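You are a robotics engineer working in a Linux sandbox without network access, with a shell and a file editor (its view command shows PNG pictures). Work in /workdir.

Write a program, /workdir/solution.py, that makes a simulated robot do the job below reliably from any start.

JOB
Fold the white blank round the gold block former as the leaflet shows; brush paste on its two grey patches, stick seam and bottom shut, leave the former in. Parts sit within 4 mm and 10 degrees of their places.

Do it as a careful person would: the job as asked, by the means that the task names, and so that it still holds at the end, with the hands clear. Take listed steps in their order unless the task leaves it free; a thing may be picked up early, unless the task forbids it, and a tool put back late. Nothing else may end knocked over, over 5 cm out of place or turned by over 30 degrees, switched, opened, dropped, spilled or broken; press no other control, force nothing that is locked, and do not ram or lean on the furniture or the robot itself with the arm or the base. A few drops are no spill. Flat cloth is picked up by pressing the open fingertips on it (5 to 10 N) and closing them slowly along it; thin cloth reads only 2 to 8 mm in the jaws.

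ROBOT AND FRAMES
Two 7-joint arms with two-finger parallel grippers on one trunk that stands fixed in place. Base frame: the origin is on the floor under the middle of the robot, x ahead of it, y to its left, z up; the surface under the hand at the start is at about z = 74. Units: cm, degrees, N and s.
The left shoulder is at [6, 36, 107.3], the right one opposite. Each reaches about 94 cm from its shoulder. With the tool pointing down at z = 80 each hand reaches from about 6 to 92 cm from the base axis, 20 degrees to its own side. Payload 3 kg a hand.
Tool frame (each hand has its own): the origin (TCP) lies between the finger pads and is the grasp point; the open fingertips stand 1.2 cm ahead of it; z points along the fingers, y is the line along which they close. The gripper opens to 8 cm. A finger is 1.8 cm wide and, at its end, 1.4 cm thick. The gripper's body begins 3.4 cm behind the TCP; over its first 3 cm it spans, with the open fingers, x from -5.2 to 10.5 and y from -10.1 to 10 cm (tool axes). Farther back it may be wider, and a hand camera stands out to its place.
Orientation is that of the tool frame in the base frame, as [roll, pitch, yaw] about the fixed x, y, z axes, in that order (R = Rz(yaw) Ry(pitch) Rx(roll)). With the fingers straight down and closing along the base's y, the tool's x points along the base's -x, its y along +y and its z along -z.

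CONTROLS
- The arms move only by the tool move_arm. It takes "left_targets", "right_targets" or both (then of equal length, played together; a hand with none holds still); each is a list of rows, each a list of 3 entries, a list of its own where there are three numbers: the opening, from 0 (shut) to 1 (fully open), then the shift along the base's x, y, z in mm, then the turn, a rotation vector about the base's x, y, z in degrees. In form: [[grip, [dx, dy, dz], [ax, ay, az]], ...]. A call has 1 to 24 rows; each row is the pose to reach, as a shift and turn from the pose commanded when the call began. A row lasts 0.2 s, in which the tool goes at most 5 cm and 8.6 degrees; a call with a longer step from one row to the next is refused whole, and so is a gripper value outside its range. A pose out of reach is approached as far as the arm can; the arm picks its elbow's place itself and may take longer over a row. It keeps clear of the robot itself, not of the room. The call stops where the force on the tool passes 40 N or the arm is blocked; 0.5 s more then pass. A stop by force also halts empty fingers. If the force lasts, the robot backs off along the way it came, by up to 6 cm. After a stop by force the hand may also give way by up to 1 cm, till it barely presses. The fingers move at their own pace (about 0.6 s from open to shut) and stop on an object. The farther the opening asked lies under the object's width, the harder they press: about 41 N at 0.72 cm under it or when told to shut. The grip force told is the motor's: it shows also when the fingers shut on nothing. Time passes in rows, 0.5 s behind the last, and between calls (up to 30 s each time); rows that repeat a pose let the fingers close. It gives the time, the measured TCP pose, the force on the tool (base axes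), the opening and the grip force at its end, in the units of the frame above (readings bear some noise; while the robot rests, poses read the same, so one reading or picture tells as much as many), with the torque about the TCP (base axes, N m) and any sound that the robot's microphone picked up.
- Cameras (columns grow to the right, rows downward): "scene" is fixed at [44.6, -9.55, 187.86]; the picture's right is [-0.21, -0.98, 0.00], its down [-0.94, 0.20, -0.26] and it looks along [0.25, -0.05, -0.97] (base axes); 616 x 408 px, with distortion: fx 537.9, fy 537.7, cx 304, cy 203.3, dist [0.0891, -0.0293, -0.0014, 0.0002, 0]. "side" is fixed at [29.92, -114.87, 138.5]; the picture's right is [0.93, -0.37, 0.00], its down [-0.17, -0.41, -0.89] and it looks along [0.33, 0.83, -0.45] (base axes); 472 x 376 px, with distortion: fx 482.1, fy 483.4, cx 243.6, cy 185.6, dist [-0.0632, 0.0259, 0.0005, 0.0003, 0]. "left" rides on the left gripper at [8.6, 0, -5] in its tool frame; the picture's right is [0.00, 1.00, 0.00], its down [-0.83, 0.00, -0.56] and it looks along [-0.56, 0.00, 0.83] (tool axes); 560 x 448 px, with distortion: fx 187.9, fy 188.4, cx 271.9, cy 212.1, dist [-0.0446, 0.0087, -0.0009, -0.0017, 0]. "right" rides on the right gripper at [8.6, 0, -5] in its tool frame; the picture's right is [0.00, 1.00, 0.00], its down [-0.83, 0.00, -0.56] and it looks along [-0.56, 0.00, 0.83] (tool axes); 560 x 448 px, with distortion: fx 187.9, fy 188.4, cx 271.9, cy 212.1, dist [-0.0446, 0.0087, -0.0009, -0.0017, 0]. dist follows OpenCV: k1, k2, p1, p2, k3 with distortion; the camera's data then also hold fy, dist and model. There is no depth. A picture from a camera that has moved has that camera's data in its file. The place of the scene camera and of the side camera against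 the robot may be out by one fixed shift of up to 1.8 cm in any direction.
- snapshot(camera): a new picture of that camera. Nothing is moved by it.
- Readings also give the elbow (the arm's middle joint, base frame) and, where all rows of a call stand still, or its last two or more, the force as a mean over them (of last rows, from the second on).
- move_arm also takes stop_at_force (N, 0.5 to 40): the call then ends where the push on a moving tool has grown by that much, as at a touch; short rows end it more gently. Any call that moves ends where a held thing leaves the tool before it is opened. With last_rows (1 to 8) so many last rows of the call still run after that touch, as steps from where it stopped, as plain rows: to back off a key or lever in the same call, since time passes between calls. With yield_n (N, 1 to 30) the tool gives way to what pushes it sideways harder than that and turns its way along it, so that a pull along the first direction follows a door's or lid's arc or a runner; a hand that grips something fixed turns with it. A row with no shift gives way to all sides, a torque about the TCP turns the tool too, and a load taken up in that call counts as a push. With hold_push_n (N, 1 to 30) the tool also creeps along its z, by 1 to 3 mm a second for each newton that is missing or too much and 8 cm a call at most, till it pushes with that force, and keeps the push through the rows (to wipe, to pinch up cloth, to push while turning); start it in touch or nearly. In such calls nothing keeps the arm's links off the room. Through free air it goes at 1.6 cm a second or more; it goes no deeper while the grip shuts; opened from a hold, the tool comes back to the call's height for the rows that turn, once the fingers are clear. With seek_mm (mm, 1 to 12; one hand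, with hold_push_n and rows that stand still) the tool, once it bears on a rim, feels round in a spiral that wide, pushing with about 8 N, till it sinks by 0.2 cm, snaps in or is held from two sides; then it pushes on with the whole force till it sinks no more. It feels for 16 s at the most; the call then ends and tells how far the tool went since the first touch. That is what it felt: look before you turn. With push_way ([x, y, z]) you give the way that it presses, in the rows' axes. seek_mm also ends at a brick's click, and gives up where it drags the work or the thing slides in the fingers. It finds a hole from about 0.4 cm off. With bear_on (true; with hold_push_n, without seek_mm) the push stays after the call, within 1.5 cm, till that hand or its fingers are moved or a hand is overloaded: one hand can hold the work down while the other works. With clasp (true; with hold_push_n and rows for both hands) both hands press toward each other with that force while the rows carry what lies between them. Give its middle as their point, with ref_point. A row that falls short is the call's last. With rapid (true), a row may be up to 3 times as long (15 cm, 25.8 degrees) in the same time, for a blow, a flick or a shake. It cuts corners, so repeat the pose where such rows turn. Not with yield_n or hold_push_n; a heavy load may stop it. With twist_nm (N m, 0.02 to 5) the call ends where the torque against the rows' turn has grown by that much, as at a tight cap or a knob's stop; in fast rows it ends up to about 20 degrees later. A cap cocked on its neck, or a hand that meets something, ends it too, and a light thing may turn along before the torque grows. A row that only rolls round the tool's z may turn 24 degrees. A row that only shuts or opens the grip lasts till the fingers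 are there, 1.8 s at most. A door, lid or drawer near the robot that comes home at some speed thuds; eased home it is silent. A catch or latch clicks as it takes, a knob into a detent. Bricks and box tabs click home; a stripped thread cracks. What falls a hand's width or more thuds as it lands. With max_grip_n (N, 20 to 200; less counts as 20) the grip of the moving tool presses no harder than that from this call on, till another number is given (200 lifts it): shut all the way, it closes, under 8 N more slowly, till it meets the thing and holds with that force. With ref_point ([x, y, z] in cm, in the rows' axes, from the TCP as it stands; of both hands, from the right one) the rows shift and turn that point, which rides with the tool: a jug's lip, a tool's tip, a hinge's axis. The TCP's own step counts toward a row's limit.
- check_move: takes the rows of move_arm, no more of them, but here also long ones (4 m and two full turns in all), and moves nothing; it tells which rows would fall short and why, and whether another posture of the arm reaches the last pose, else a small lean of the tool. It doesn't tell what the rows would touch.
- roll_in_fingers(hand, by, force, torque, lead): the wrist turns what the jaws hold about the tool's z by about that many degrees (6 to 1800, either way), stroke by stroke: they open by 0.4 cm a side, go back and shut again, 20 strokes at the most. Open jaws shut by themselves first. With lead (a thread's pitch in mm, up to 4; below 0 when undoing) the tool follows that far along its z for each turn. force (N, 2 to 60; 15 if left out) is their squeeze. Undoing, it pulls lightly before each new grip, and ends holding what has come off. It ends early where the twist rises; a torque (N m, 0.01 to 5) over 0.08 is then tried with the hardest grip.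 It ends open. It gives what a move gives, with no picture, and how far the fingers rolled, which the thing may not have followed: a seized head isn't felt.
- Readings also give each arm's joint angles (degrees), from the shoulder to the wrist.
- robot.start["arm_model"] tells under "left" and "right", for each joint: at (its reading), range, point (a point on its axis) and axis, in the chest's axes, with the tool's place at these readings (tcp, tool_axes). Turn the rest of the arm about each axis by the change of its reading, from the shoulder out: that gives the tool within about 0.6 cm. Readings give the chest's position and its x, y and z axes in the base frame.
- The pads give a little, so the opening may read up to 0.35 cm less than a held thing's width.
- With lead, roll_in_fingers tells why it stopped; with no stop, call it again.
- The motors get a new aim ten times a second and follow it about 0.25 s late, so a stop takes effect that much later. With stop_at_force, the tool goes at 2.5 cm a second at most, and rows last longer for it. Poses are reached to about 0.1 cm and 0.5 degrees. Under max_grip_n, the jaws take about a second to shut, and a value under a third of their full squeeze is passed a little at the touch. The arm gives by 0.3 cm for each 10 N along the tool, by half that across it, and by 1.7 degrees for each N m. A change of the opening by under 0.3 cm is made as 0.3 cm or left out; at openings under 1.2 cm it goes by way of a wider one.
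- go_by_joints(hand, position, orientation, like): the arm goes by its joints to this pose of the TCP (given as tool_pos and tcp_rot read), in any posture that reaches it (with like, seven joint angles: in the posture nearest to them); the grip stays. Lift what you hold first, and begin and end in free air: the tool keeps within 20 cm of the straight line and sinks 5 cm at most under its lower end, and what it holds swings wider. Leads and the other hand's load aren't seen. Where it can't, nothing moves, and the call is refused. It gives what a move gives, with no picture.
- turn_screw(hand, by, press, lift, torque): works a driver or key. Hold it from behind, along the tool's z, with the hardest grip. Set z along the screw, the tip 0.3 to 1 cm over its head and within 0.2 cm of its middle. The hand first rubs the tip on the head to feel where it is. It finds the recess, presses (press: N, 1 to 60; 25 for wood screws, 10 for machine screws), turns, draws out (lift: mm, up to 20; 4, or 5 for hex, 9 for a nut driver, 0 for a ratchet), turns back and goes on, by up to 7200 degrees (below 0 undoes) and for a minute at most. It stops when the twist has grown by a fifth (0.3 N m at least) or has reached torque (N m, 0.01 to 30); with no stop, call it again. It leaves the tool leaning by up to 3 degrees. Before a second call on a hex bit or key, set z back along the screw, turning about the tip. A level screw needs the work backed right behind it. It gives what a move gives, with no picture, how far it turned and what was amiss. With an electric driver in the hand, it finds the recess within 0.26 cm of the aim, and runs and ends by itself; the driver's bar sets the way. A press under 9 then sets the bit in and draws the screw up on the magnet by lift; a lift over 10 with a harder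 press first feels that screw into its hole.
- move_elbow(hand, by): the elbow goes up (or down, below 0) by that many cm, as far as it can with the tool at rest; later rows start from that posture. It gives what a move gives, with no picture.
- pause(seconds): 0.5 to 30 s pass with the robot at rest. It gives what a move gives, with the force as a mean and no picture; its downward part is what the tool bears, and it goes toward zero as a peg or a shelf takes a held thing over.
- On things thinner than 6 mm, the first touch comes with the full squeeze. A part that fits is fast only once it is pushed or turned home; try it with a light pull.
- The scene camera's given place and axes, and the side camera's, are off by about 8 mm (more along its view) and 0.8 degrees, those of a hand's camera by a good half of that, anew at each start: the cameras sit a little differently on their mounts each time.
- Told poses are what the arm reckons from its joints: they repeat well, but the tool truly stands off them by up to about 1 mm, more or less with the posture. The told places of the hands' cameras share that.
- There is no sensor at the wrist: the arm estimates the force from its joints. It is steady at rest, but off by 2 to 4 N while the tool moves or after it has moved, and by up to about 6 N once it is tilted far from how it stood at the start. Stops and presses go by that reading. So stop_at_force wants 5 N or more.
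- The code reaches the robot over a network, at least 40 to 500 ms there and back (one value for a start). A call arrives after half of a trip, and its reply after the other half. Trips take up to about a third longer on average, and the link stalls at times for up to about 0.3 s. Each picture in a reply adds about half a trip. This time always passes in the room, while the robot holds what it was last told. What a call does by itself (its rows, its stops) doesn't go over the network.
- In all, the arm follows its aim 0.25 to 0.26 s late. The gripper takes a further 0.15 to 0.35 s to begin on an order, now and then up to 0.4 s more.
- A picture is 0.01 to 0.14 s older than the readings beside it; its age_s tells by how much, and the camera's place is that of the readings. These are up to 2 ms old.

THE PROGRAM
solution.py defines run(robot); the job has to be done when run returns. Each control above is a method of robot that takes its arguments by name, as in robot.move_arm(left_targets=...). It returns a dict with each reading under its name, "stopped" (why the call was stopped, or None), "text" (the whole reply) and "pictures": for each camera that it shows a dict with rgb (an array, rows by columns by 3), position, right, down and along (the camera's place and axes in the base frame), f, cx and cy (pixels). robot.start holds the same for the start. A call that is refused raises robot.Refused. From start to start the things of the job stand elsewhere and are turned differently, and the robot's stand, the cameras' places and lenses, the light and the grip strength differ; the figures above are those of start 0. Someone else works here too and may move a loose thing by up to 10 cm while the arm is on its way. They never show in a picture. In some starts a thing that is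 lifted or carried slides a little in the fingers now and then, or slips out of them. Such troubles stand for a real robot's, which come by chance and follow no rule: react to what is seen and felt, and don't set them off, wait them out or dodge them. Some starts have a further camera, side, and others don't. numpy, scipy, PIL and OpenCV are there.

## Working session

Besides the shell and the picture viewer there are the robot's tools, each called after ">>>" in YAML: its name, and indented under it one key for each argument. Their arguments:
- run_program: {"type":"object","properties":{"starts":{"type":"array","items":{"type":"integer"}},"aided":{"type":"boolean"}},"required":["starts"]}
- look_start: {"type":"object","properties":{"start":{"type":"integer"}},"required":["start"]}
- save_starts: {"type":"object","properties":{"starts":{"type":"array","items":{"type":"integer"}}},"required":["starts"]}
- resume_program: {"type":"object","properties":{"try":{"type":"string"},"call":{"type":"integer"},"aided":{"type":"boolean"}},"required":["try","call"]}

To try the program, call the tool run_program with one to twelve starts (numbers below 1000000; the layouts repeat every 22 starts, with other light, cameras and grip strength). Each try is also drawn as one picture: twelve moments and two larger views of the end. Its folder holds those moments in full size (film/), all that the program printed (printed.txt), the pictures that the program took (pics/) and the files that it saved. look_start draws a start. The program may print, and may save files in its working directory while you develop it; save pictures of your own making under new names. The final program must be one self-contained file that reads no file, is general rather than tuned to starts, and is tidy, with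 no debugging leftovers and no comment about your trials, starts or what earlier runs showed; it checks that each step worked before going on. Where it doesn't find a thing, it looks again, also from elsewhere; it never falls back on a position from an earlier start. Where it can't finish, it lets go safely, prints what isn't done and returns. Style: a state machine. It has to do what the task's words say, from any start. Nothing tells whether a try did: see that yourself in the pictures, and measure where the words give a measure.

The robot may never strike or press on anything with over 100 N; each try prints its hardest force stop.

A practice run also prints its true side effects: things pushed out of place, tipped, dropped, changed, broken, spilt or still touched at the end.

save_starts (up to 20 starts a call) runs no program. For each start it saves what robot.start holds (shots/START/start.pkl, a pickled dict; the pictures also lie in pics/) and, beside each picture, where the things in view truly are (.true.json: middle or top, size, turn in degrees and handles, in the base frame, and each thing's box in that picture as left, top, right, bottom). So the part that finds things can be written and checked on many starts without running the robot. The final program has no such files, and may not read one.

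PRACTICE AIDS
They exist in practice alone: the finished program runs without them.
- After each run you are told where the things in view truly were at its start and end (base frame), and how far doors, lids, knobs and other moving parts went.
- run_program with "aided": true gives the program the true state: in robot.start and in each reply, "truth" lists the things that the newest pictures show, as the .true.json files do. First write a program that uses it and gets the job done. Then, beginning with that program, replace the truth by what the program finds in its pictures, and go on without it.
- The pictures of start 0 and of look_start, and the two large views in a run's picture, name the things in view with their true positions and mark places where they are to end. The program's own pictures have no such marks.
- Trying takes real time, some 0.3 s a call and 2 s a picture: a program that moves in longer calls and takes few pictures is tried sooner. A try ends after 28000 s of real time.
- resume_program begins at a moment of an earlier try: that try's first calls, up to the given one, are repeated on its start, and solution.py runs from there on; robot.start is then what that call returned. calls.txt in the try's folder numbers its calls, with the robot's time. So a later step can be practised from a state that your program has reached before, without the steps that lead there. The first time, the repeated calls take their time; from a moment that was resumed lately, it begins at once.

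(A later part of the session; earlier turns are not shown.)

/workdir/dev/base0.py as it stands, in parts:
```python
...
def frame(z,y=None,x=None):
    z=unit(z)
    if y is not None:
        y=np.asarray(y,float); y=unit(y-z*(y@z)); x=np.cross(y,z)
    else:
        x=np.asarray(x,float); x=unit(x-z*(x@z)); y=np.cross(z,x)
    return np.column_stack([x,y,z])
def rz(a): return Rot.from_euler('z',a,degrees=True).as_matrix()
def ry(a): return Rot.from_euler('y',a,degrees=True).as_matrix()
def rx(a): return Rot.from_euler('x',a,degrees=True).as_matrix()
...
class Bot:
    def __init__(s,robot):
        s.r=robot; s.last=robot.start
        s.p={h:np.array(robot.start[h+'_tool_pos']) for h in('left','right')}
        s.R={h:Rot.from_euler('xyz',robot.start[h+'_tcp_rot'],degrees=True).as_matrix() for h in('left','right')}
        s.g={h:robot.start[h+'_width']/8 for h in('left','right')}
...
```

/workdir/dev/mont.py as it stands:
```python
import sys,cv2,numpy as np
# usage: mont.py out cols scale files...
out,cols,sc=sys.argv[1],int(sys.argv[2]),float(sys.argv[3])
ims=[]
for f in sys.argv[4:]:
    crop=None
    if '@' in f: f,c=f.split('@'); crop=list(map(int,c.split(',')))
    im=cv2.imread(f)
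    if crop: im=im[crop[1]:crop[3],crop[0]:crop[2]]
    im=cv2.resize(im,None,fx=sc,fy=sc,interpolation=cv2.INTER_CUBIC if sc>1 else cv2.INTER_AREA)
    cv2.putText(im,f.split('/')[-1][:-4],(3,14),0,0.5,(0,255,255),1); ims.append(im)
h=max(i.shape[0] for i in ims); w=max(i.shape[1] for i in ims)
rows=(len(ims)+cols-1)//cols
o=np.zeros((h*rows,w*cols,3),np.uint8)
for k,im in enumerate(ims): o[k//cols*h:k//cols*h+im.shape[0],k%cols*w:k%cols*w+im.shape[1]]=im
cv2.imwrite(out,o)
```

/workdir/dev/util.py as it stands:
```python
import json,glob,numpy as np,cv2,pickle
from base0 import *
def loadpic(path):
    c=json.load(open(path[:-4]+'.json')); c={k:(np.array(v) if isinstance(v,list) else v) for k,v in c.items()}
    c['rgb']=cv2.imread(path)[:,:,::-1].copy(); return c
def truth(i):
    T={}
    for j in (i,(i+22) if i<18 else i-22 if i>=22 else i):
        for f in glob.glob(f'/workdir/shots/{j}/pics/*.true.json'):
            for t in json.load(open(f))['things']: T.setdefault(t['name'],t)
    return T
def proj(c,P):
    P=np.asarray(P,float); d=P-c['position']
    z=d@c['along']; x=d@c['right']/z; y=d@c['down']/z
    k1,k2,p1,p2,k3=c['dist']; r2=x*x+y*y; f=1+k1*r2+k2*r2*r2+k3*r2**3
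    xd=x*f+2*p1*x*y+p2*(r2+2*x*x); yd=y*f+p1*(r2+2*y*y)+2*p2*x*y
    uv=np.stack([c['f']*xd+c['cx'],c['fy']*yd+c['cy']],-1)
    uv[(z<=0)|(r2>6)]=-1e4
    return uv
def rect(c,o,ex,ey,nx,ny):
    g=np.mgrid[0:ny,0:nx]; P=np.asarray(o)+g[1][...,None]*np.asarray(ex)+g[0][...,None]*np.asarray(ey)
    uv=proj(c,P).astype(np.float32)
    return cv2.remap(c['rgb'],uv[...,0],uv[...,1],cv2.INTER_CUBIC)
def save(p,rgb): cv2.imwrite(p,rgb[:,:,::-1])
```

View /workdir/pics/a.png

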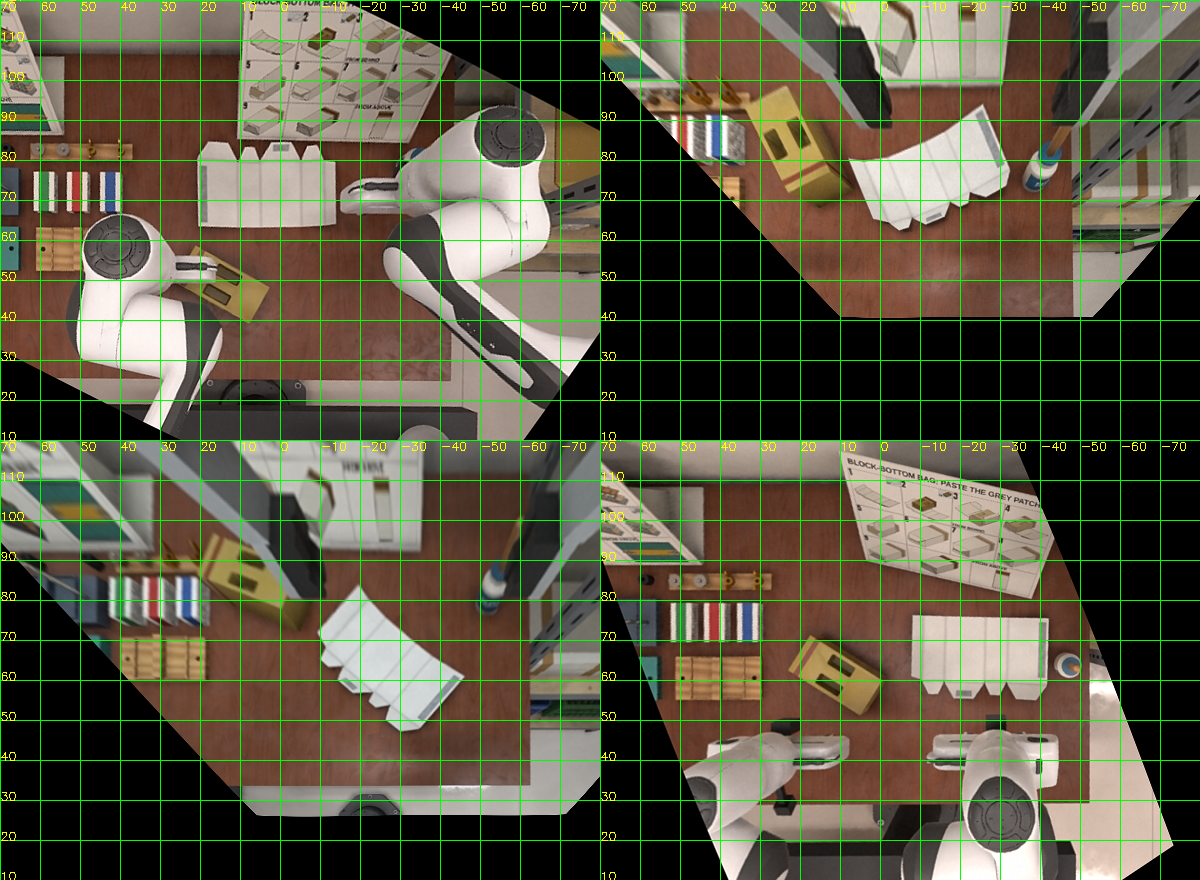

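```bash
cd /workdir; cat > dev/t2.py <<'EOF'
from util import *
def grid(im,x0,y1,s):
    h,w=im.shape[:2]
    for x in range(int(np.ceil(x0)),int(x0+w/s)+1):
        u=int(round((x-x0)*s)); cv2.line(im,(u,0),(u,6 if x%5 else h),(0,200,0),1); cv2.putText(im,str(x),(u-6,18),0,.35,(255,255,0))
    for y in range(int(y1-h/s),int(y1)+1):
        v=int(round((y1-y)*s)); cv2.line(im,(0,v),(6 if y%5 else w,v),(0,200,0),1); cv2.putText(im,str(y),(8,v+4),0,.35,(255,255,0))
    return im
s=30
c=loadpic('runs/003_start9/pics/019_left.png'); R=rz(-27)
a=grid(rect(c,np.array([56.3,11.4,79.3])+R@[-7,12,0],R[:,0]/s,-R[:,1]/s,14*s,24*s),-7,12,s)
c=loadpic('runs/003_start9/pics/003_right.png'); R=rz(56); o=np.array([55.8,-16.5,74.05])
# front panel plane
Rf=R@ry(-11.7); of=o+R@[10.62,-8.13,0.35]
b=grid(rect(c,of+Rf@[-2,19,0],Rf[:,0]/s,-Rf[:,1]/s,14*s,24*s),-2,19,s)
Ro=R@rx(-25.5); oo=o+R@[0,-8.13,0]
d=grid(rect(c,oo+Ro@[-7,2,0],Ro[:,0]/s,-Ro[:,1]/s,14*s,8*s),-7,2,s)
Ri=Rf@rx(-21.5); oi=o+R@[15.53,-7.99,1.35]
e=grid(rect(c,oi+Ri@[-7,2,0],Ri[:,0]/s,-Ri[:,1]/s,14*s,8*s),-7,2,s)
Rt=R@ry(-3.6)@rx(-24); ot=o+R@[7.74,-7.85,0.17]
f=grid(rect(c,ot+Rt@[-7,2,0],Rt[:,0]/s,-Rt[:,1]/s,14*s,8*s),-7,2,s)
c=loadpic('runs/003_start9/pics/011_right.png')
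Rs=R@ry(33); os_=o+R@[-10.4,-8.13,1.05]
g=grid(rect(c,os_+Rs@[-5,19,0],Rs[:,0]/s,-Rs[:,1]/s,8*s,24*s),-5,19,s)
save('pics/a.png',np.hstack([a,b,np.vstack([d,e,f]),g]))
for i in range(22):
    st=pickle.load(open(f'shots/{i}/start.pkl','rb')); print(i,[st[h+k] for h in('left','right') for k in('_tool_pos','_tcp_rot')])
EOF
python3 dev/t2.py
```

```text
0 [[42.03, 57.55, 98.75], [-180.0, 0.0, 179.9], [45.21, -33.82, 105.9], [180.0, 0.1, -179.9]]
1 [[55.61, 26.02, 102.99], [-180.0, 0.0, 180.0], [56.47, -25.58, 103.64], [180.0, 0.0, 179.9]]
2 [[51.49, 11.89, 103.56], [180.0, 0.0, -180.0], [53.5, -36.1, 105.38], [-180.0, 0.0, 180.0]]
3 [[55.29, 21.32, 107.2], [-180.0, 0.0, 179.9], [57.89, -22.58, 99.15], [180.0, 0.0, 180.0]]
4 [[59.33, 16.05, 103.14], [180.0, 0.0, 180.0], [51.72, -31.27, 100.36], [180.0, 0.0, 180.0]]
5 [[63.97, 13.71, 102.18], [-180.0, 0.1, -179.9], [50.07, -38.91, 106.5], [180.0, 0.0, 180.0]]
6 [[51.86, 7.48, 97.24], [-180.0, 0.0, -180.0], [53.34, -28.31, 102.05], [-180.0, 0.0, 180.0]]
7 [[52.69, 22.97, 102.11], [-180.0, -0.1, -180.0], [67.24, -18.36, 106.35], [180.0, 0.0, -180.0]]
8 [[62.57, 25.18, 100.03], [180.0, 0.0, -180.0], [44.92, -30.24, 104.05], [179.7, 0.1, 179.9]]
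9 [[55.89, 11.77, 106.64], [180.0, 0.1, 179.9], [50.99, -27.73, 107.09], [180.0, -0.1, 179.9]]
10 [[46.93, 25.39, 102.51], [180.0, -0.1, -180.0], [58.51, -14.84, 102.97], [180.0, 0.0, -179.9]]
11 [[59.52, 28.07, 102.36], [180.0, 0.0, -180.0], [47.6, -20.96, 104.67], [180.0, 0.0, 179.8]]
12 [[53.82, 15.34, 100.29], [180.0, 0.0, -179.9], [48.97, -20.33, 106.84], [-180.0, 0.0, 179.9]]
13 [[68.6, 10.94, 107.96], [-180.0, 0.0, 180.0], [42.55, -28.98, 105.24], [179.9, 0.0, -179.9]]
14 [[63.57, 17.96, 102.98], [-180.0, 0.0, 179.9], [42.07, -32.8, 102.31], [-180.0, 0.0, 180.0]]
15 [[52.51, 23.76, 107.09], [-180.0, 0.0, -180.0], [50.09, -29.36, 107.57], [180.0, 0.1, -180.0]]
16 [[60.39, 21.43, 104.6], [180.0, 0.0, 179.9], [53.47, -23.6, 98.27], [-180.0, 0.0, 179.9]]
17 [[55.22, 13.66, 103.28], [180.0, 0.1, 179.9], [43.62, -33.23, 106.82], [179.9, 0.0, -179.9]]
18 [[61.87, 18.95, 103.12], [-180.0, 0.1, 179.9], [48.48, -26.41, 104.54], [-180.0, 0.0, 179.9]]
19 [[55.85, 10.58, 98.25], [-179.9, 0.0, 180.0], [53.58, -32.09, 97.66], [-180.0, 0.1, 180.0]]
20 [[48.24, 5.07, 98.97], [179.9, -0.1, -179.9], [43.1, -39.21, 103.43], [-180.0, 0.1, 179.9]]
21 [[53.41, 12.76, 103.56], [180.0, 0.0, -180.0], [52.71, -30.65, 102.56], [180.0, 0.0, -180.0]]
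```

View /workdir/pics/a.png

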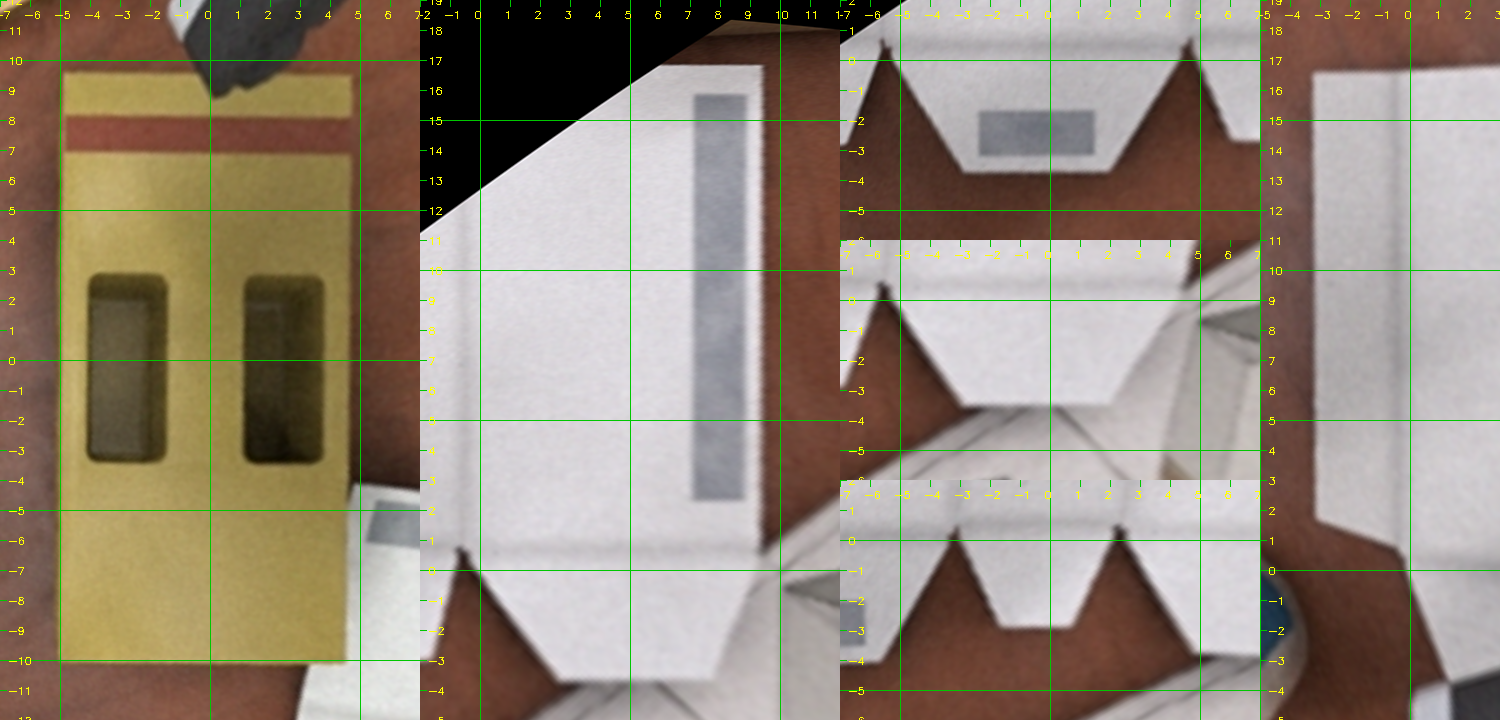

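```bash
cd /workdir; cat > dev/kin.py <<'EOF'
import numpy as np
from scipy.spatial.transform import Rotation as Rot
def rodr(a,t):
    K=np.array([[0,-a[2],a[1]],[a[2],0,-a[0]],[-a[1],a[0],0]])
    return np.eye(3)+np.sin(t)*K+(1-np.cos(t))*K@K
class Chain:
    def __init__(s,start,h):
        m=start['arm_model'][h]; s.at=np.array(m['at']); s.rng=np.array(m['range'])
        o=np.array(start['chest position']); s.pt=np.array(m['point'])+o
        s.ax=np.array(m['axis']); s.ax/=np.linalg.norm(s.ax,axis=1)[:,None]
        s.tcp=np.array(m['tcp'])+o; s.R=Rot.from_matrix(np.array(m['tool_axes']).T).as_matrix()
    def fk(s,q):
        R=np.eye(3); t=np.zeros(3); P=[];A=[]
        for i in range(7):
            P.append(R@s.pt[i]+t); A.append(R@s.ax[i])
            r=rodr(s.ax[i],np.radians(q[i]-s.at[i])); t=R@(s.pt[i]-r@s.pt[i])+t; R=R@r
        return R@s.tcp+t,R@s.R,np.array(P),np.array(A)
    def ik(s,p,R,q0,n=60,null=0.0):
        q=np.array(q0,float); mid=s.rng.mean(1); half=(s.rng[:,1]-s.rng[:,0])/2
        for k in range(n):
            t,Rt,P,A=s.fk(q)
            e=np.r_[p-t,20*Rot.from_matrix(R@Rt.T).as_rotvec()]
            if np.linalg.norm(e)<0.02 and (not null or k>n*0.7): break
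            J=np.vstack([np.cross(A,t-P).T,20*A.T])
            Ji=J.T@np.linalg.inv(J@J.T+0.5*np.eye(6))
            dq=np.degrees(Ji@e)
            if null and k<n*0.7:
                g=-((q-mid)/half)**5*null; dq+=g-Ji@(J@g)
            dq*=min(1,15/np.abs(dq).max()); q=np.clip(q+dq,s.rng[:,0]+1,s.rng[:,1]-1)
        t,Rt,P,A=s.fk(q)
        e=np.r_[p-t,20*Rot.from_matrix(R@Rt.T).as_rotvec()]
        return q,np.linalg.norm(e),np.minimum(q-s.rng[:,0],s.rng[:,1]-q).min()
EOF
cat > dev/t3.py <<'EOF'
from util import *; from kin import *
st=pickle.load(open('shots/9/start.pkl','rb'))
C={h:Chain(st,h) for h in('left','right')}
print(C['right'].fk([8.2, 8.9, 7.4, 129.9, -25.0, 18.9, 37.4])[:2])
np.set_printoptions(precision=0,suppress=True)
def tool(az,tilt,cam_top=True):
    # points toward azimuth az, tilted from vertical
    z=np.array([np.cos(np.radians(az))*np.sin(np.radians(tilt)),np.sin(np.radians(az))*np.sin(np.radians(tilt)),-np.cos(np.radians(tilt))])
    x=np.array([np.cos(np.radians(az)),np.sin(np.radians(az)),0])*(1 if cam_top else -1)
    return frame(z,x=x+np.array([0,0,1e-3]))
for X in (45,55,65):
  for h,az,tilt,y in (('right',90,45,-20),('right',90,45,0),('right',90,65,0),('right',60,60,-3),('right',0,45,0),('left',-90,45,12),('left',-90,65,5),('left',-60,60,3)):
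    R=tool(az,tilt); best=None
    rng=np.random.default_rng(0)
    for k in range(8):
        q0=C[h].at+(rng.normal(size=7)*40 if k else 0)
        q,e,m=C[h].ik(np.array([X,y,77.]),R,np.clip(q0,C[h].rng[:,0]+5,C[h].rng[:,1]-5),null=30)
        if e<.1 and (best is None or m>best[1]+3): best=(q,m,k)
    print(X,h,az,tilt,y,best, best and C[h].fk(best[0])[2][3])
EOF
python3 dev/t3.py
```

```text
(array([ 63.98441863, -18.98702224,  97.95413138]), array([[-0.90730851,  0.00149433,  0.42046288],
       [-0.00139375,  0.9999775 , -0.00656146],
       [-0.42046323, -0.00653929, -0.90728601]]))
45 right 90 45 -20 (array([ -1.,  24.,  12., 144.,  85.,  40.,  19.]), np.float64(30.471257795330786), 0) [ 26. -35. 133.]
45 right 90 45 0 (array([ 10.,  35.,  28., 128., 101.,  23.,  23.]), np.float64(45.686303198806286), 0) [ 29. -28. 129.]
45 right 90 65 0 (array([ -2.,  40.,  31., 130., 105.,  42.,   9.]), np.float64(44.44588904910964), 0) [ 32. -33. 127.]
45 right 60 60 -3 (array([ 14.,  31.,  18., 138., 151.,  45.,  -3.]), np.float64(13.429725560940398), 0) [ 28. -28. 130.]
45 right 0 45 0 (array([  35.,   31.,   12.,  131., -114.,   39.,  -29.]), np.float64(43.47756759994013), 4) [ 24. -21. 130.]
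45 left -90 45 12 (array([  6.,  26.,  16., 139.,  94.,  35.,  21.]), np.float64(34.502493570712176), 0) [ 27.  31. 132.]
45 left -90 65 5 (array([ -1.,  36.,  24., 134., 101.,  49.,  10.]), np.float64(39.97318009772948), 0) [ 31.  33. 128.]
45 left -60 60 3 (array([ 15.,  31.,  17., 139., 151.,  45.,  -2.]), np.float64(13.406317206245973), 0) [ 27.  28. 130.]
55 right 90 45 -20 (array([ -2.,  32.,  11., 128.,  73.,  41.,  31.]), np.float64(46.40712061752264), 0) [ 30. -35. 130.]
55 right 90 45 0 (array([ 10.,  41.,  22., 115.,  80.,  26.,  41.]), np.float64(58.22310308767597), 0) [ 31. -28. 126.]
55 right 90 65 0 (array([  9.,  44.,  16., 115.,  96.,  49.,  23.]), np.float64(55.34318775017682), 5) [ 33. -29. 125.]
55 right 60 60 -3 (array([  9.,  38.,  19., 123., 139.,  36.,   5.]), np.float64(25.169752243722), 0) [ 31. -29. 127.]
55 right 0 45 0 (array([  36.,   37.,    3.,  117., -113.,   30.,  -36.]), np.float64(50.60270301698267), 4) [ 27. -21. 127.]
55 left -90 45 12 (array([  5.,  34.,  14., 124.,  79.,  36.,  34.]), np.float64(49.596738655764014), 0) [ 30.  32. 129.]
55 left -90 65 5 (array([ -3.,  43.,  23., 118.,  89.,  47.,  22.]), np.float64(55.57025072217546), 0) [ 33.  34. 125.]
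55 left -60 60 3 (array([  9.,  38.,  19., 123., 139.,  37.,   5.]), np.float64(25.147200470174425), 0) [ 31.  29. 127.]
65 right 90 45 -20 (array([  1.,  42.,   6., 109.,  64.,  46.,  42.]), np.float64(57.20969633357803), 0) [ 33. -35. 125.]
65 right 90 45 0 (array([18., 49., 10., 97., 70., 36., 54.]), np.float64(50.3799875647136), 0) [ 33. -26. 122.]
65 right 90 65 0 (array([ 4., 55., 21., 96., 80., 46., 37.]), np.float64(44.46364303810722), 0) [ 36. -31. 119.]
65 right 60 60 -3 (array([ -0.,  50.,  28., 103., 123.,  25.,  13.]), np.float64(41.18376104320572), 0) [ 35. -32. 122.]
65 right 0 45 0 (array([  35.,   47.,   -5.,  100., -105.,   20.,  -47.]), np.float64(52.46174445262096), 4) [ 30. -20. 123.]
65 left -90 45 12 (array([  9.,  43.,   7., 106.,  69.,  43.,  46.]), np.float64(55.55450582966799), 0) [ 33.  31. 125.]
65 left -90 65 5 (array([ 1., 52., 18., 99., 79., 51., 35.]), np.float64(47.073733538664364), 0) [ 36.  33. 121.]
65 left -60 60 3 (array([ -0.,  50.,  28., 104., 123.,  25.,  13.]), np.float64(41.138353375936276), 0) [ 35.  32. 122.]
```

```bash
cd /workdir; cat > dev/base1.py <<'EOF'
import numpy as np, cv2, pickle
from scipy.spatial.transform import Rotation as Rot
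np.set_printoptions(precision=2,suppress=True,linewidth=200)
HANDS=('left','right')
def unit(v):
    v=np.asarray(v,float); return v/np.linalg.norm(v)
def rz(a): return Rot.from_euler('z',a,degrees=True).as_matrix()
def ry(a): return Rot.from_euler('y',a,degrees=True).as_matrix()
def rx(a): return Rot.from_euler('x',a,degrees=True).as_matrix()
def sind(a): return np.sin(np.radians(a))
def cosd(a): return np.cos(np.radians(a))
DOWN=np.diag([1.,-1,-1])
def tool(az,tilt=0):
    """camera toward azimuth az; fingers lean toward az by tilt"""
    return rz(az)@ry(-tilt)@DOWN
class Frame:
    def __init__(s,o,yaw): s.o=np.array(o,float); s.yaw=yaw; s.R=rz(yaw)
    def __call__(s,*p): return s.o+s.R@np.ravel(p)
    def inv(s,p): return s.R.T@(np.array(p)-s.o)
    def tool(s,az,tilt=0): return tool(s.yaw+az,tilt)
class Bot:
    def __init__(s,robot):
        s.r=robot; s.last=robot.start; s.p={}; s.R={}; s.g={}
        for h in HANDS: s.sync(h); s.g[h]=min(8,robot.start[h+'_width'])
    def meas(s,h): return np.array(s.last[h+'_tool_pos']),Rot.from_euler('xyz',s.last[h+'_tcp_rot'],degrees=True).as_matrix()
    def sync(s,h): s.p[h],s.R[h]=s.meas(h)
    def rows(s,h,pts,step=4.5,turn=8):
        out=[]; p,R,g=s.p[h],s.R[h],s.g[h]
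        for w in pts:
            p1=p if w[0] is None else np.array(w[0],float); R1=R if len(w)<2 or w[1] is None else w[1]; g=g if len(w)<3 or w[2] is None else w[2]
            v=Rot.from_matrix(R1@R.T).as_rotvec(degrees=True)
            n=max(1,int(np.ceil(np.linalg.norm(p1-p)/step-1e-6)),int(np.ceil(np.linalg.norm(v)/turn-1e-6)))
            for i in range(1,n+1): out.append((p+(p1-p)*i/n,Rot.from_rotvec(v*i/n,degrees=True).as_matrix()@R,g))
            p,R=p1,R1
        return out
    def play(s,plan,**kw):
        n=max(map(len,plan.values())); plan={h:r+[r[-1]]*(n-len(r)) for h,r in plan.items()}
        i=0
        while i<n:
            m=min(24,n-i)
            for h,r in plan.items():
                while m>1 and max(Rot.from_matrix(x[1]@s.R[h].T).magnitude() for x in r[i:i+m])>2.6: m-=1
            a={h+'_targets':[[float(g/8),list(map(float,(p-s.p[h])*10)),list(map(float,Rot.from_matrix(R@s.R[h].T).as_rotvec(degrees=True)))] for p,R,g in r[i:i+m]] for h,r in plan.items()}
            s.last=s.r.move_arm(**a,**kw); i+=m
            for h,r in plan.items():
                s.p[h],s.R[h],s.g[h]=r[i-1]
                p,R=s.meas(h); e=np.linalg.norm(p-s.p[h]); ea=np.degrees(Rot.from_matrix(R@s.R[h].T).magnitude())
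                if e>.4 or ea>1.5: print('  off',h,p-s.p[h],round(ea,1))
                if s.last['stopped'] or 'hold_push_n' in kw or e>1: s.sync(h)
            extra=[l for l in s.last['text'].split('\n') if not l.startswith(('time','left_','right_','chest','left joints','right joints'))]
            if extra: print('  TEXT',extra)
            if s.last['stopped']: print('  STOP',s.last['stopped']); break
        return s.last
    def path(s,h,pts,step=4.5,turn=8,**kw): return s.play({h:s.rows(h,pts,step,turn)},**kw)
    def go(s,h,p=None,R=None,g=None,step=4.5,**kw): return s.path(h,[(p,R,g)],step,**kw)
    def truth(s,cams=('scene',)):
        T={}
        for c in cams:
            for t in s.r.snapshot(camera=c)['truth']: T[t['name']]=t
        return T
    def show(s,tag,cams=('scene',)):
        T=s.truth(cams)
        o=tag+' t=%.0f '%s.last['time']+' '.join('%s=%.0f'%(k[16:].replace(' bottom flap','').replace(' ','_'),t['now']) for k,t in sorted(T.items()) if 'now' in t and 'blank' in k)
        if 'white bag blank' in T:
            W=work(T); o+=' | W %s %s'%(W.o,W.yaw)
            if 'gold block former' in T: f=T['gold block former']; o+=' former %s %s'%(W.inv(f['centre'])-[0,10,2.65],f['yaw']-W.yaw)
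        print(o,'F',s.last['left_wrist_force'],s.last['right_wrist_force']); return T
def work(T):
    b=T['white bag blank']; return Frame(np.array(b['centre'])+rz(b['yaw'])@[0,-8.13,0],b['yaw'])
def tip(p,R,dx=0,dy=0): return np.array(p)-R@[dx,dy,1.2]
EOF
cat dev/base1.py > solution.py; cat >> solution.py <<'EOF'
def run(robot):
    b=Bot(robot); T={t['name']:t for t in robot.start['truth']}
    W=work(T); f=T['gold block former']; F=Frame(f['centre'],f['yaw'])
    b.go('right',[50,-35,100])
    b.go('left',F(0,0,12),F.tool(-90),3.6)
    b.go('left',F(0,0,2.0),step=2,stop_at_force=8)
    b.go('left',g=0); b.path('left',[(None,)]*3); print(b.last['text'])
    b.go('left',F(0,0,12),step=2); print(robot.pause(seconds=1)['text'])
    b.show('lifted',('scene','left'))
    b.go('left',W(0,10.4,14),W.tool(-90))
    b.go('left',W(0,10.4,5.5),step=2)
    b.go('left',W(0,10.4,4.7),step=.3); b.go('left',g=3.6); b.go('left',W(0,10.4,14),step=2)
    b.go('left',W(-16,8,10),W.tool(0,45),0)
    b.show('placed',('scene','left'))
    R=W.tool(0,45)
    b.go('left',tip(W(-15,8,1.6),R,.9),step=2)
    b.show('low',('left','side'))
    pts=[tip(W(-5-5.0*cosd(a)-.1*sind(a),8,5.0*sind(a)-.1*cosd(a)),R,.9) for a in range(20,91,10)]
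    b.path('left',[(tip(W(-12,8,1.6),R,.9),)],step=1); b.show('under',('left','side'))
    b.path('left',[(p,) for p in pts[:3]],step=.7); b.show('40',('left','side'))
    b.path('left',[(p,) for p in pts[3:]],step=.7); b.show('90',('left','side'))
    b.go('left',tip(W(-15,8,8),R,.9),step=1); b.show('released',('left','side'))
    robot.pause(seconds=10); b.show('later')
EOF
```

```text
(no output)
```

>>> run_program:
  starts: [7]
  aided: true

```text
start 7: the program ran to its end; ended at 47 s after 34 calls; force stops 0; side effects: none; picture: runs/004_start7/film.png
truly, at the start (base frame, cm): white bag blank middle [64.8, -5.6, 74.0], turned -100.0 degrees; gold block former middle [61.9, 23.2, 76.6], turned -103.0 degrees; white bag blank front middle [62.1, -20.8, 75.4], turned to 8.1 degrees (shut 90.0, open 0.0); paste pot brush middle [85.4, -28.5, 80.8], turned -87.0 degrees; white bag blank right side middle [63.6, -13.3, 74.2], turned to 3.6 degrees (shut 90.0, open 0.0); white bag blank left tuck middle [57.1, 3.5, 75.2], turned to 24.0 degrees (shut 90.0, open 0.0); white bag blank inner bottom flap middle [52.6, -19.0, 76.0], turned to 21.5 degrees (shut 90.0, open 0.0); white bag blank seam flap middle [67.3, 5.7, 75.9], turned to 22.0 degrees (shut 90.0, open 0.0); white bag blank right tuck middle [54.4, -11.6, 74.8], turned to 24.0 degrees (shut 90.0, open 0.0); paste pot middle [85.4, -28.5, 77.1], turned -87.0 degrees; white bag blank outer bottom flap middle [55.1, -3.9, 74.9], turned to 25.5 degrees (shut 90.0, open 0.0); white bag blank left side middle [66.3, 1.9, 74.6], turned to 11.0 degrees (shut 90.0, open 0.0); press board middle [65.8, 49.2, 74.8], turned -90.0 degrees; blue banded bundle middle [79.5, 41.2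, 75.1], turned -90.0 degrees; leaflet middle [97.9, 1.7, 87.3], turned -104.0 degrees
truly, at the end (base frame, cm): white bag blank middle [64.8, -6.5, 74.0], turned -99.0 degrees; gold block former middle [66.9, -6.8, 76.7], turned -99.0 degrees; white bag blank seam flap middle [66.8, 3.3, 78.6], turned to 24.7 degrees (shut 90.0, open 0.0); white bag blank left side middle [66.0, 0.6, 75.7], turned to 36.8 degrees (shut 90.0, open 0.0); white bag blank left tuck middle [56.7, 1.7, 76.2], turned to 24.0 degrees (shut 90.0, open 0.0); white bag blank outer bottom flap middle [55.1, -5.0, 74.8], turned to 25.5 degrees (shut 90.0, open 0.0); white bag blank right side middle [63.6, -14.3, 74.2], turned to 3.6 degrees (shut 90.0, open 0.0); white bag blank right tuck middle [54.4, -12.7, 74.8], turned to 24.0 degrees (shut 90.0, open 0.0); white bag blank inner bottom flap middle [52.8, -20.2, 76.1], turned to 21.5 degrees (shut 90.0, open 0.0); white bag blank front middle [62.4, -21.8, 75.4], turned to 8.1 degrees (shut 90.0, open 0.0); leaflet middle [97.9, 1.7, 87.3], turned -104.0 degrees; blue banded bundle middle [79.5, 41.2, 75.1], turned -90.0 degrees; wing nut middle [89.6, 38.9, 76.0], turned 0.0 degrees; press board middle [65.8, 49.2, 74.8], turned -90.0 degrees; paste pot brush middle [85.4, -28.5, 80.8], turned -87.0 degrees; red banded bundle middle [79.5, 49.2, 75.1], turned -90.0 degrees
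truly, parts that move: white bag blank front turns from 90 (shut) to 0 (open) degrees: 8.1 at the start, 8.1 to 8.1 on the way, 8.1 at the end; white bag blank right side turns from 90 (shut) to 0 (open) degrees: 3.6 at the start, 3.6 to 3.7 on the way, 3.6 at the end; white bag blank left tuck turns from 90 (shut) to 0 (open) degrees: 24 at the start, 24 to 24 on the way, 24 at the end; white bag blank inner bottom flap turns from 90 (shut) to 0 (open) degrees: 21.5 at the start, 21.5 to 21.5 on the way, 21.5 at the end; white bag blank seam flap turns from 90 (shut) to 0 (open) degrees: 22 at the start, 22 to 25.2 on the way, 24.7 at the end; white bag blank right tuck turns from 90 (shut) to 0 (open) degrees: 24 at the start, 24 to 24 on the way, 24 at the end; white bag blank outer bottom flap turns from 90 (shut) to 0 (open) degrees: 25.5 at the start, 25.5 to 25.5 on the way, 25.5 at the end; white bag blank left side turns from 90 (shut) to 0 (open) degrees: 11 at the start, 11 to 79.4 on the way, 36.8 at the end
 joints allow a turn about the tool's z of: [250.0, -160.0]
chest position: [0.0, 0.01, 107.3]
chest axes: [[1.0, 0.0, 0.0], [0.0, 1.0, 0.0], [0.0, 0.0, 1.0]]
time: 13.5
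left_tool_pos: [61.88, 23.23, 88.61]
left_tcp_rot: [-179.8, 0.1, 167.0]
left_wrist_force: [-0.4, 0.9, -1.1]
left_mean force: [-0.37, 0.92, -1.1]
left_wrist_torque: [0.07, -0.02, -0.07]
left_width: 2.6
left_grip_force: 21.9
left_joint angles: [7.4, 19.4, 5.5, 122.5, -2.6, 38.1, 1.6]
left_elbow: [24.0, 32.9, 134.42]
right_tool_pos: [50.04, -34.94, 100.02]
right_tcp_rot: [180.0, 0.0, -180.0]
right_wrist_force: [-0.2, 2.2, 0.9]
right_mean force: [-0.14, 2.1, 0.85]
right_wrist_torque: [-0.2, 0.05, -0.07]
right_width: 8.0
right_grip_force: 0.0
right_joint angles: [3.3, -12.9, -2.0, 144.3, -0.6, 48.6, 1.8]
right_elbow: [7.0, -36.2, 139.89]
chest position: [0.0, 0.01, 107.3]
chest axes: [[1.0, 0.0, 0.0], [0.0, 1.0, 0.0], [0.0, 0.0, 1.0]]
lifted t=12 front=8 inner=22 left_side=11 left_tuck=24 outer=26 right_side=4 right_tuck=24 seam_flap=22 | W [56.79 -4.19 74.  ] -100.0 former [-27.84  -9.83   9.95] -3.0 F [-0.7, 0.8, -1.5] [-0.2, 2.3, 0.7]
placed t=24 front=8 inner=22 left_side=11 left_tuck=24 outer=26 right_side=4 right_tuck=24 seam_flap=22 | W [56.79 -4.19 74.  ] -100.0 former [0.01 0.37 0.05] 0.0 F [0.0, -0.9, 2.4] [0.0, 0.6, 0.1]
low t=26 front=8 inner=22 left_side=11 left_tuck=24 outer=26 right_side=4 right_tuck=24 seam_flap=22 | W [56.79 -4.19 74.  ] -100.0 former [0.01 0.37 0.05] 0.0 F [0.9, -0.1, 1.7] [0.0, 0.6, 0.2]
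under t=28 front=8 inner=22 left_side=11 left_tuck=24 outer=26 right_side=4 right_tuck=24 seam_flap=22 | W [56.79 -4.19 74.  ] -100.0 former [0.01 0.37 0.05] 0.0 F [2.2, 2.3, 1.4] [0.2, 0.9, 0.2]
40 t=30 front=8 inner=22 left_side=33 left_tuck=24 outer=26 right_side=4 right_tuck=24 seam_flap=25 | W [56.77 -5.13 74.  ] -99.0 former [-0.03  0.25  0.05] 0.0 F [1.1, 0.1, -0.2] [0.1, 0.8, 0.3]
90 t=33 front=8 inner=22 left_side=79 left_tuck=24 outer=26 right_side=4 right_tuck=24 seam_flap=25 | W [56.77 -5.23 74.  ] -99.0 former [-0.03  0.25  0.05] 0.0 F [1.7, 0.6, 2.9] [0.1, 0.8, 0.2]
released t=36 front=8 inner=22 left_side=37 left_tuck=24 outer=26 right_side=4 right_tuck=24 seam_flap=25 | W [56.77 -5.23 74.  ] -99.0 former [-0.03  0.25  0.05] 0.0 F [1.5, -1.3, -0.4] [0.2, 0.8, 0.4]
later t=36 front=8 inner=22 left_side=37 left_tuck=24 outer=26 right_side=4 right_tuck=24 seam_flap=25 | W [56.77 -5.23 74.  ] -99.0 former [-0.03  0.25  0.05] 0.0 F [1.5, -1.3, -0.4] [0.2, 0.8, 0.4]
```

```bash
cd /workdir; P=runs/004_start7/pics; ls $P | grep png | tr '\n' ' '; python3 dev/mont.py pics/a.png 4 0.8 $(ls $P/*.png | grep -v 000_ | tail -n 13 | head -12)
```

```text
000_left.png 000_right.png 000_scene.png 000_side.png 010_scene.png 011_left.png 019_scene.png 020_left.png 022_left.png 023_side.png 025_left.png 026_side.png 029_left.png 030_side.png 032_left.png 033_side.png 036_left.png 037_side.png 040_scene.png 
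```

View /workdir/pics/a.png

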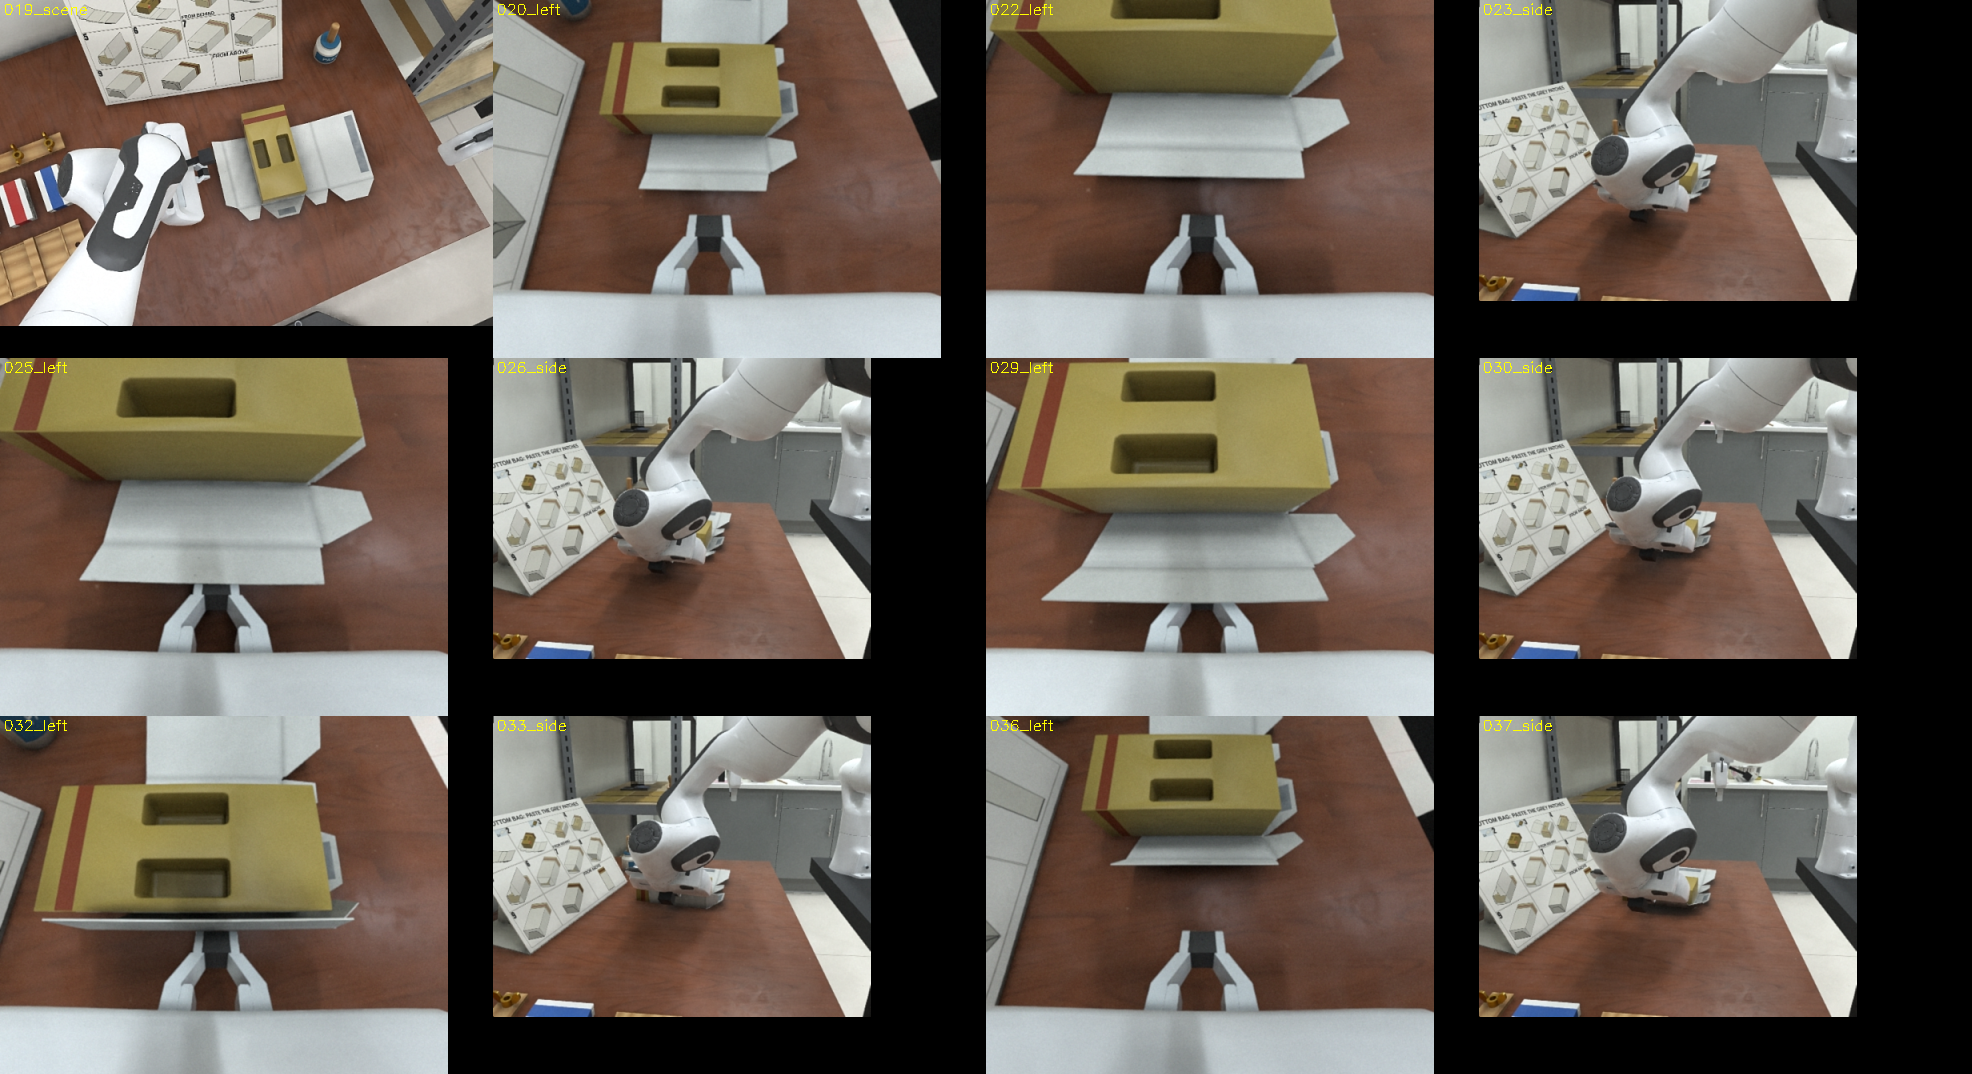

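```bash
cd /workdir; cat dev/base1.py > solution.py; cat >> solution.py <<'EOF'
def run(robot):
    b=Bot(robot); T={t['name']:t for t in robot.start['truth']}
    W=work(T); f=T['gold block former']; F=Frame(f['centre'],f['yaw']); pot=np.array([63.9,-36.9,74])
    b.go('left',F(0,0,12),F.tool(90),3.6); print(b.last['left_joint angles'])
    b.go('left',F(0,0,2.0),step=2,stop_at_force=8)
    b.go('left',g=0); b.path('left',[(None,)]*3)
    b.go('left',F(0,0,9),step=2); b.go('left',[50,35,86],tool(180))
    G=Frame([50,4,74],-90)
    b.go('right',W(0,8,6),W.tool(-90),6)
    b.go('right',W(0,8,1.8),step=2)
    b.go('right',W(0,8,0.5),step=2,stop_at_force=6); print(b.last['right_tool_pos'],b.last['right_wrist_force'])
    z=b.p['right'][2]-74
    b.path('right',[(G(0,8,z),G.tool(-90))],step=1.5,turn=5,hold_push_n=8); print(b.last['right_tool_pos'],b.last['right_wrist_force'])
    b.go('right',G(0,8,10)); T=b.show('dragged',('right',)); W=work(T)
    b.go('right',pot+[0,0,20],tool(180),4)
    b.go('left',W(0,10.45,12),W.tool(-90))
    b.go('left',W(0,10.45,5.5),step=2)
    b.go('left',W(0,10.45,4.7),step=.3); b.go('left',g=3.6); b.go('left',W(0,10.4,14),step=2)
    b.go('left',W(-2,8,12),W.tool(0,35),8)
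    b.show('placed',('scene','left'))
    b.go('right',pot+[0,0,10.0],step=2); b.go('right',g=0); b.path('right',[(None,)]*3); print(b.last['right_width'],b.last['right_grip_force'])
    robot.snapshot(camera='right')
    b.go('right',pot+[0,0,18.0],step=1); T=b.show('brush',('right',)); print(T.get('paste pot brush'),T.get('paste pot'))
    b.go('right',W(19.1,2.6,14)); T=b.show('brush',('right','left')); print(T.get('paste pot brush'))
    b.go('right',W(19.1,2.6,7),stop_at_force=5); print(W.inv(b.last['right_tool_pos']),b.last['right_wrist_force'])
    T=b.show('touch',('right','left')); print(T.get('paste pot brush'))
    b.go('right',b.p['right']+W.R@[0,12,0],step=.6);  print(W.inv(b.last['right_tool_pos']),b.last['right_wrist_force'])
    T=b.show('stroke',('right','left')); print(T.get('paste pot brush'))
    b.go('right',W(19.1,14,15),step=1)
    T=b.show('up',('right','left')); print(T)
EOF
```

```text
(no output)
```

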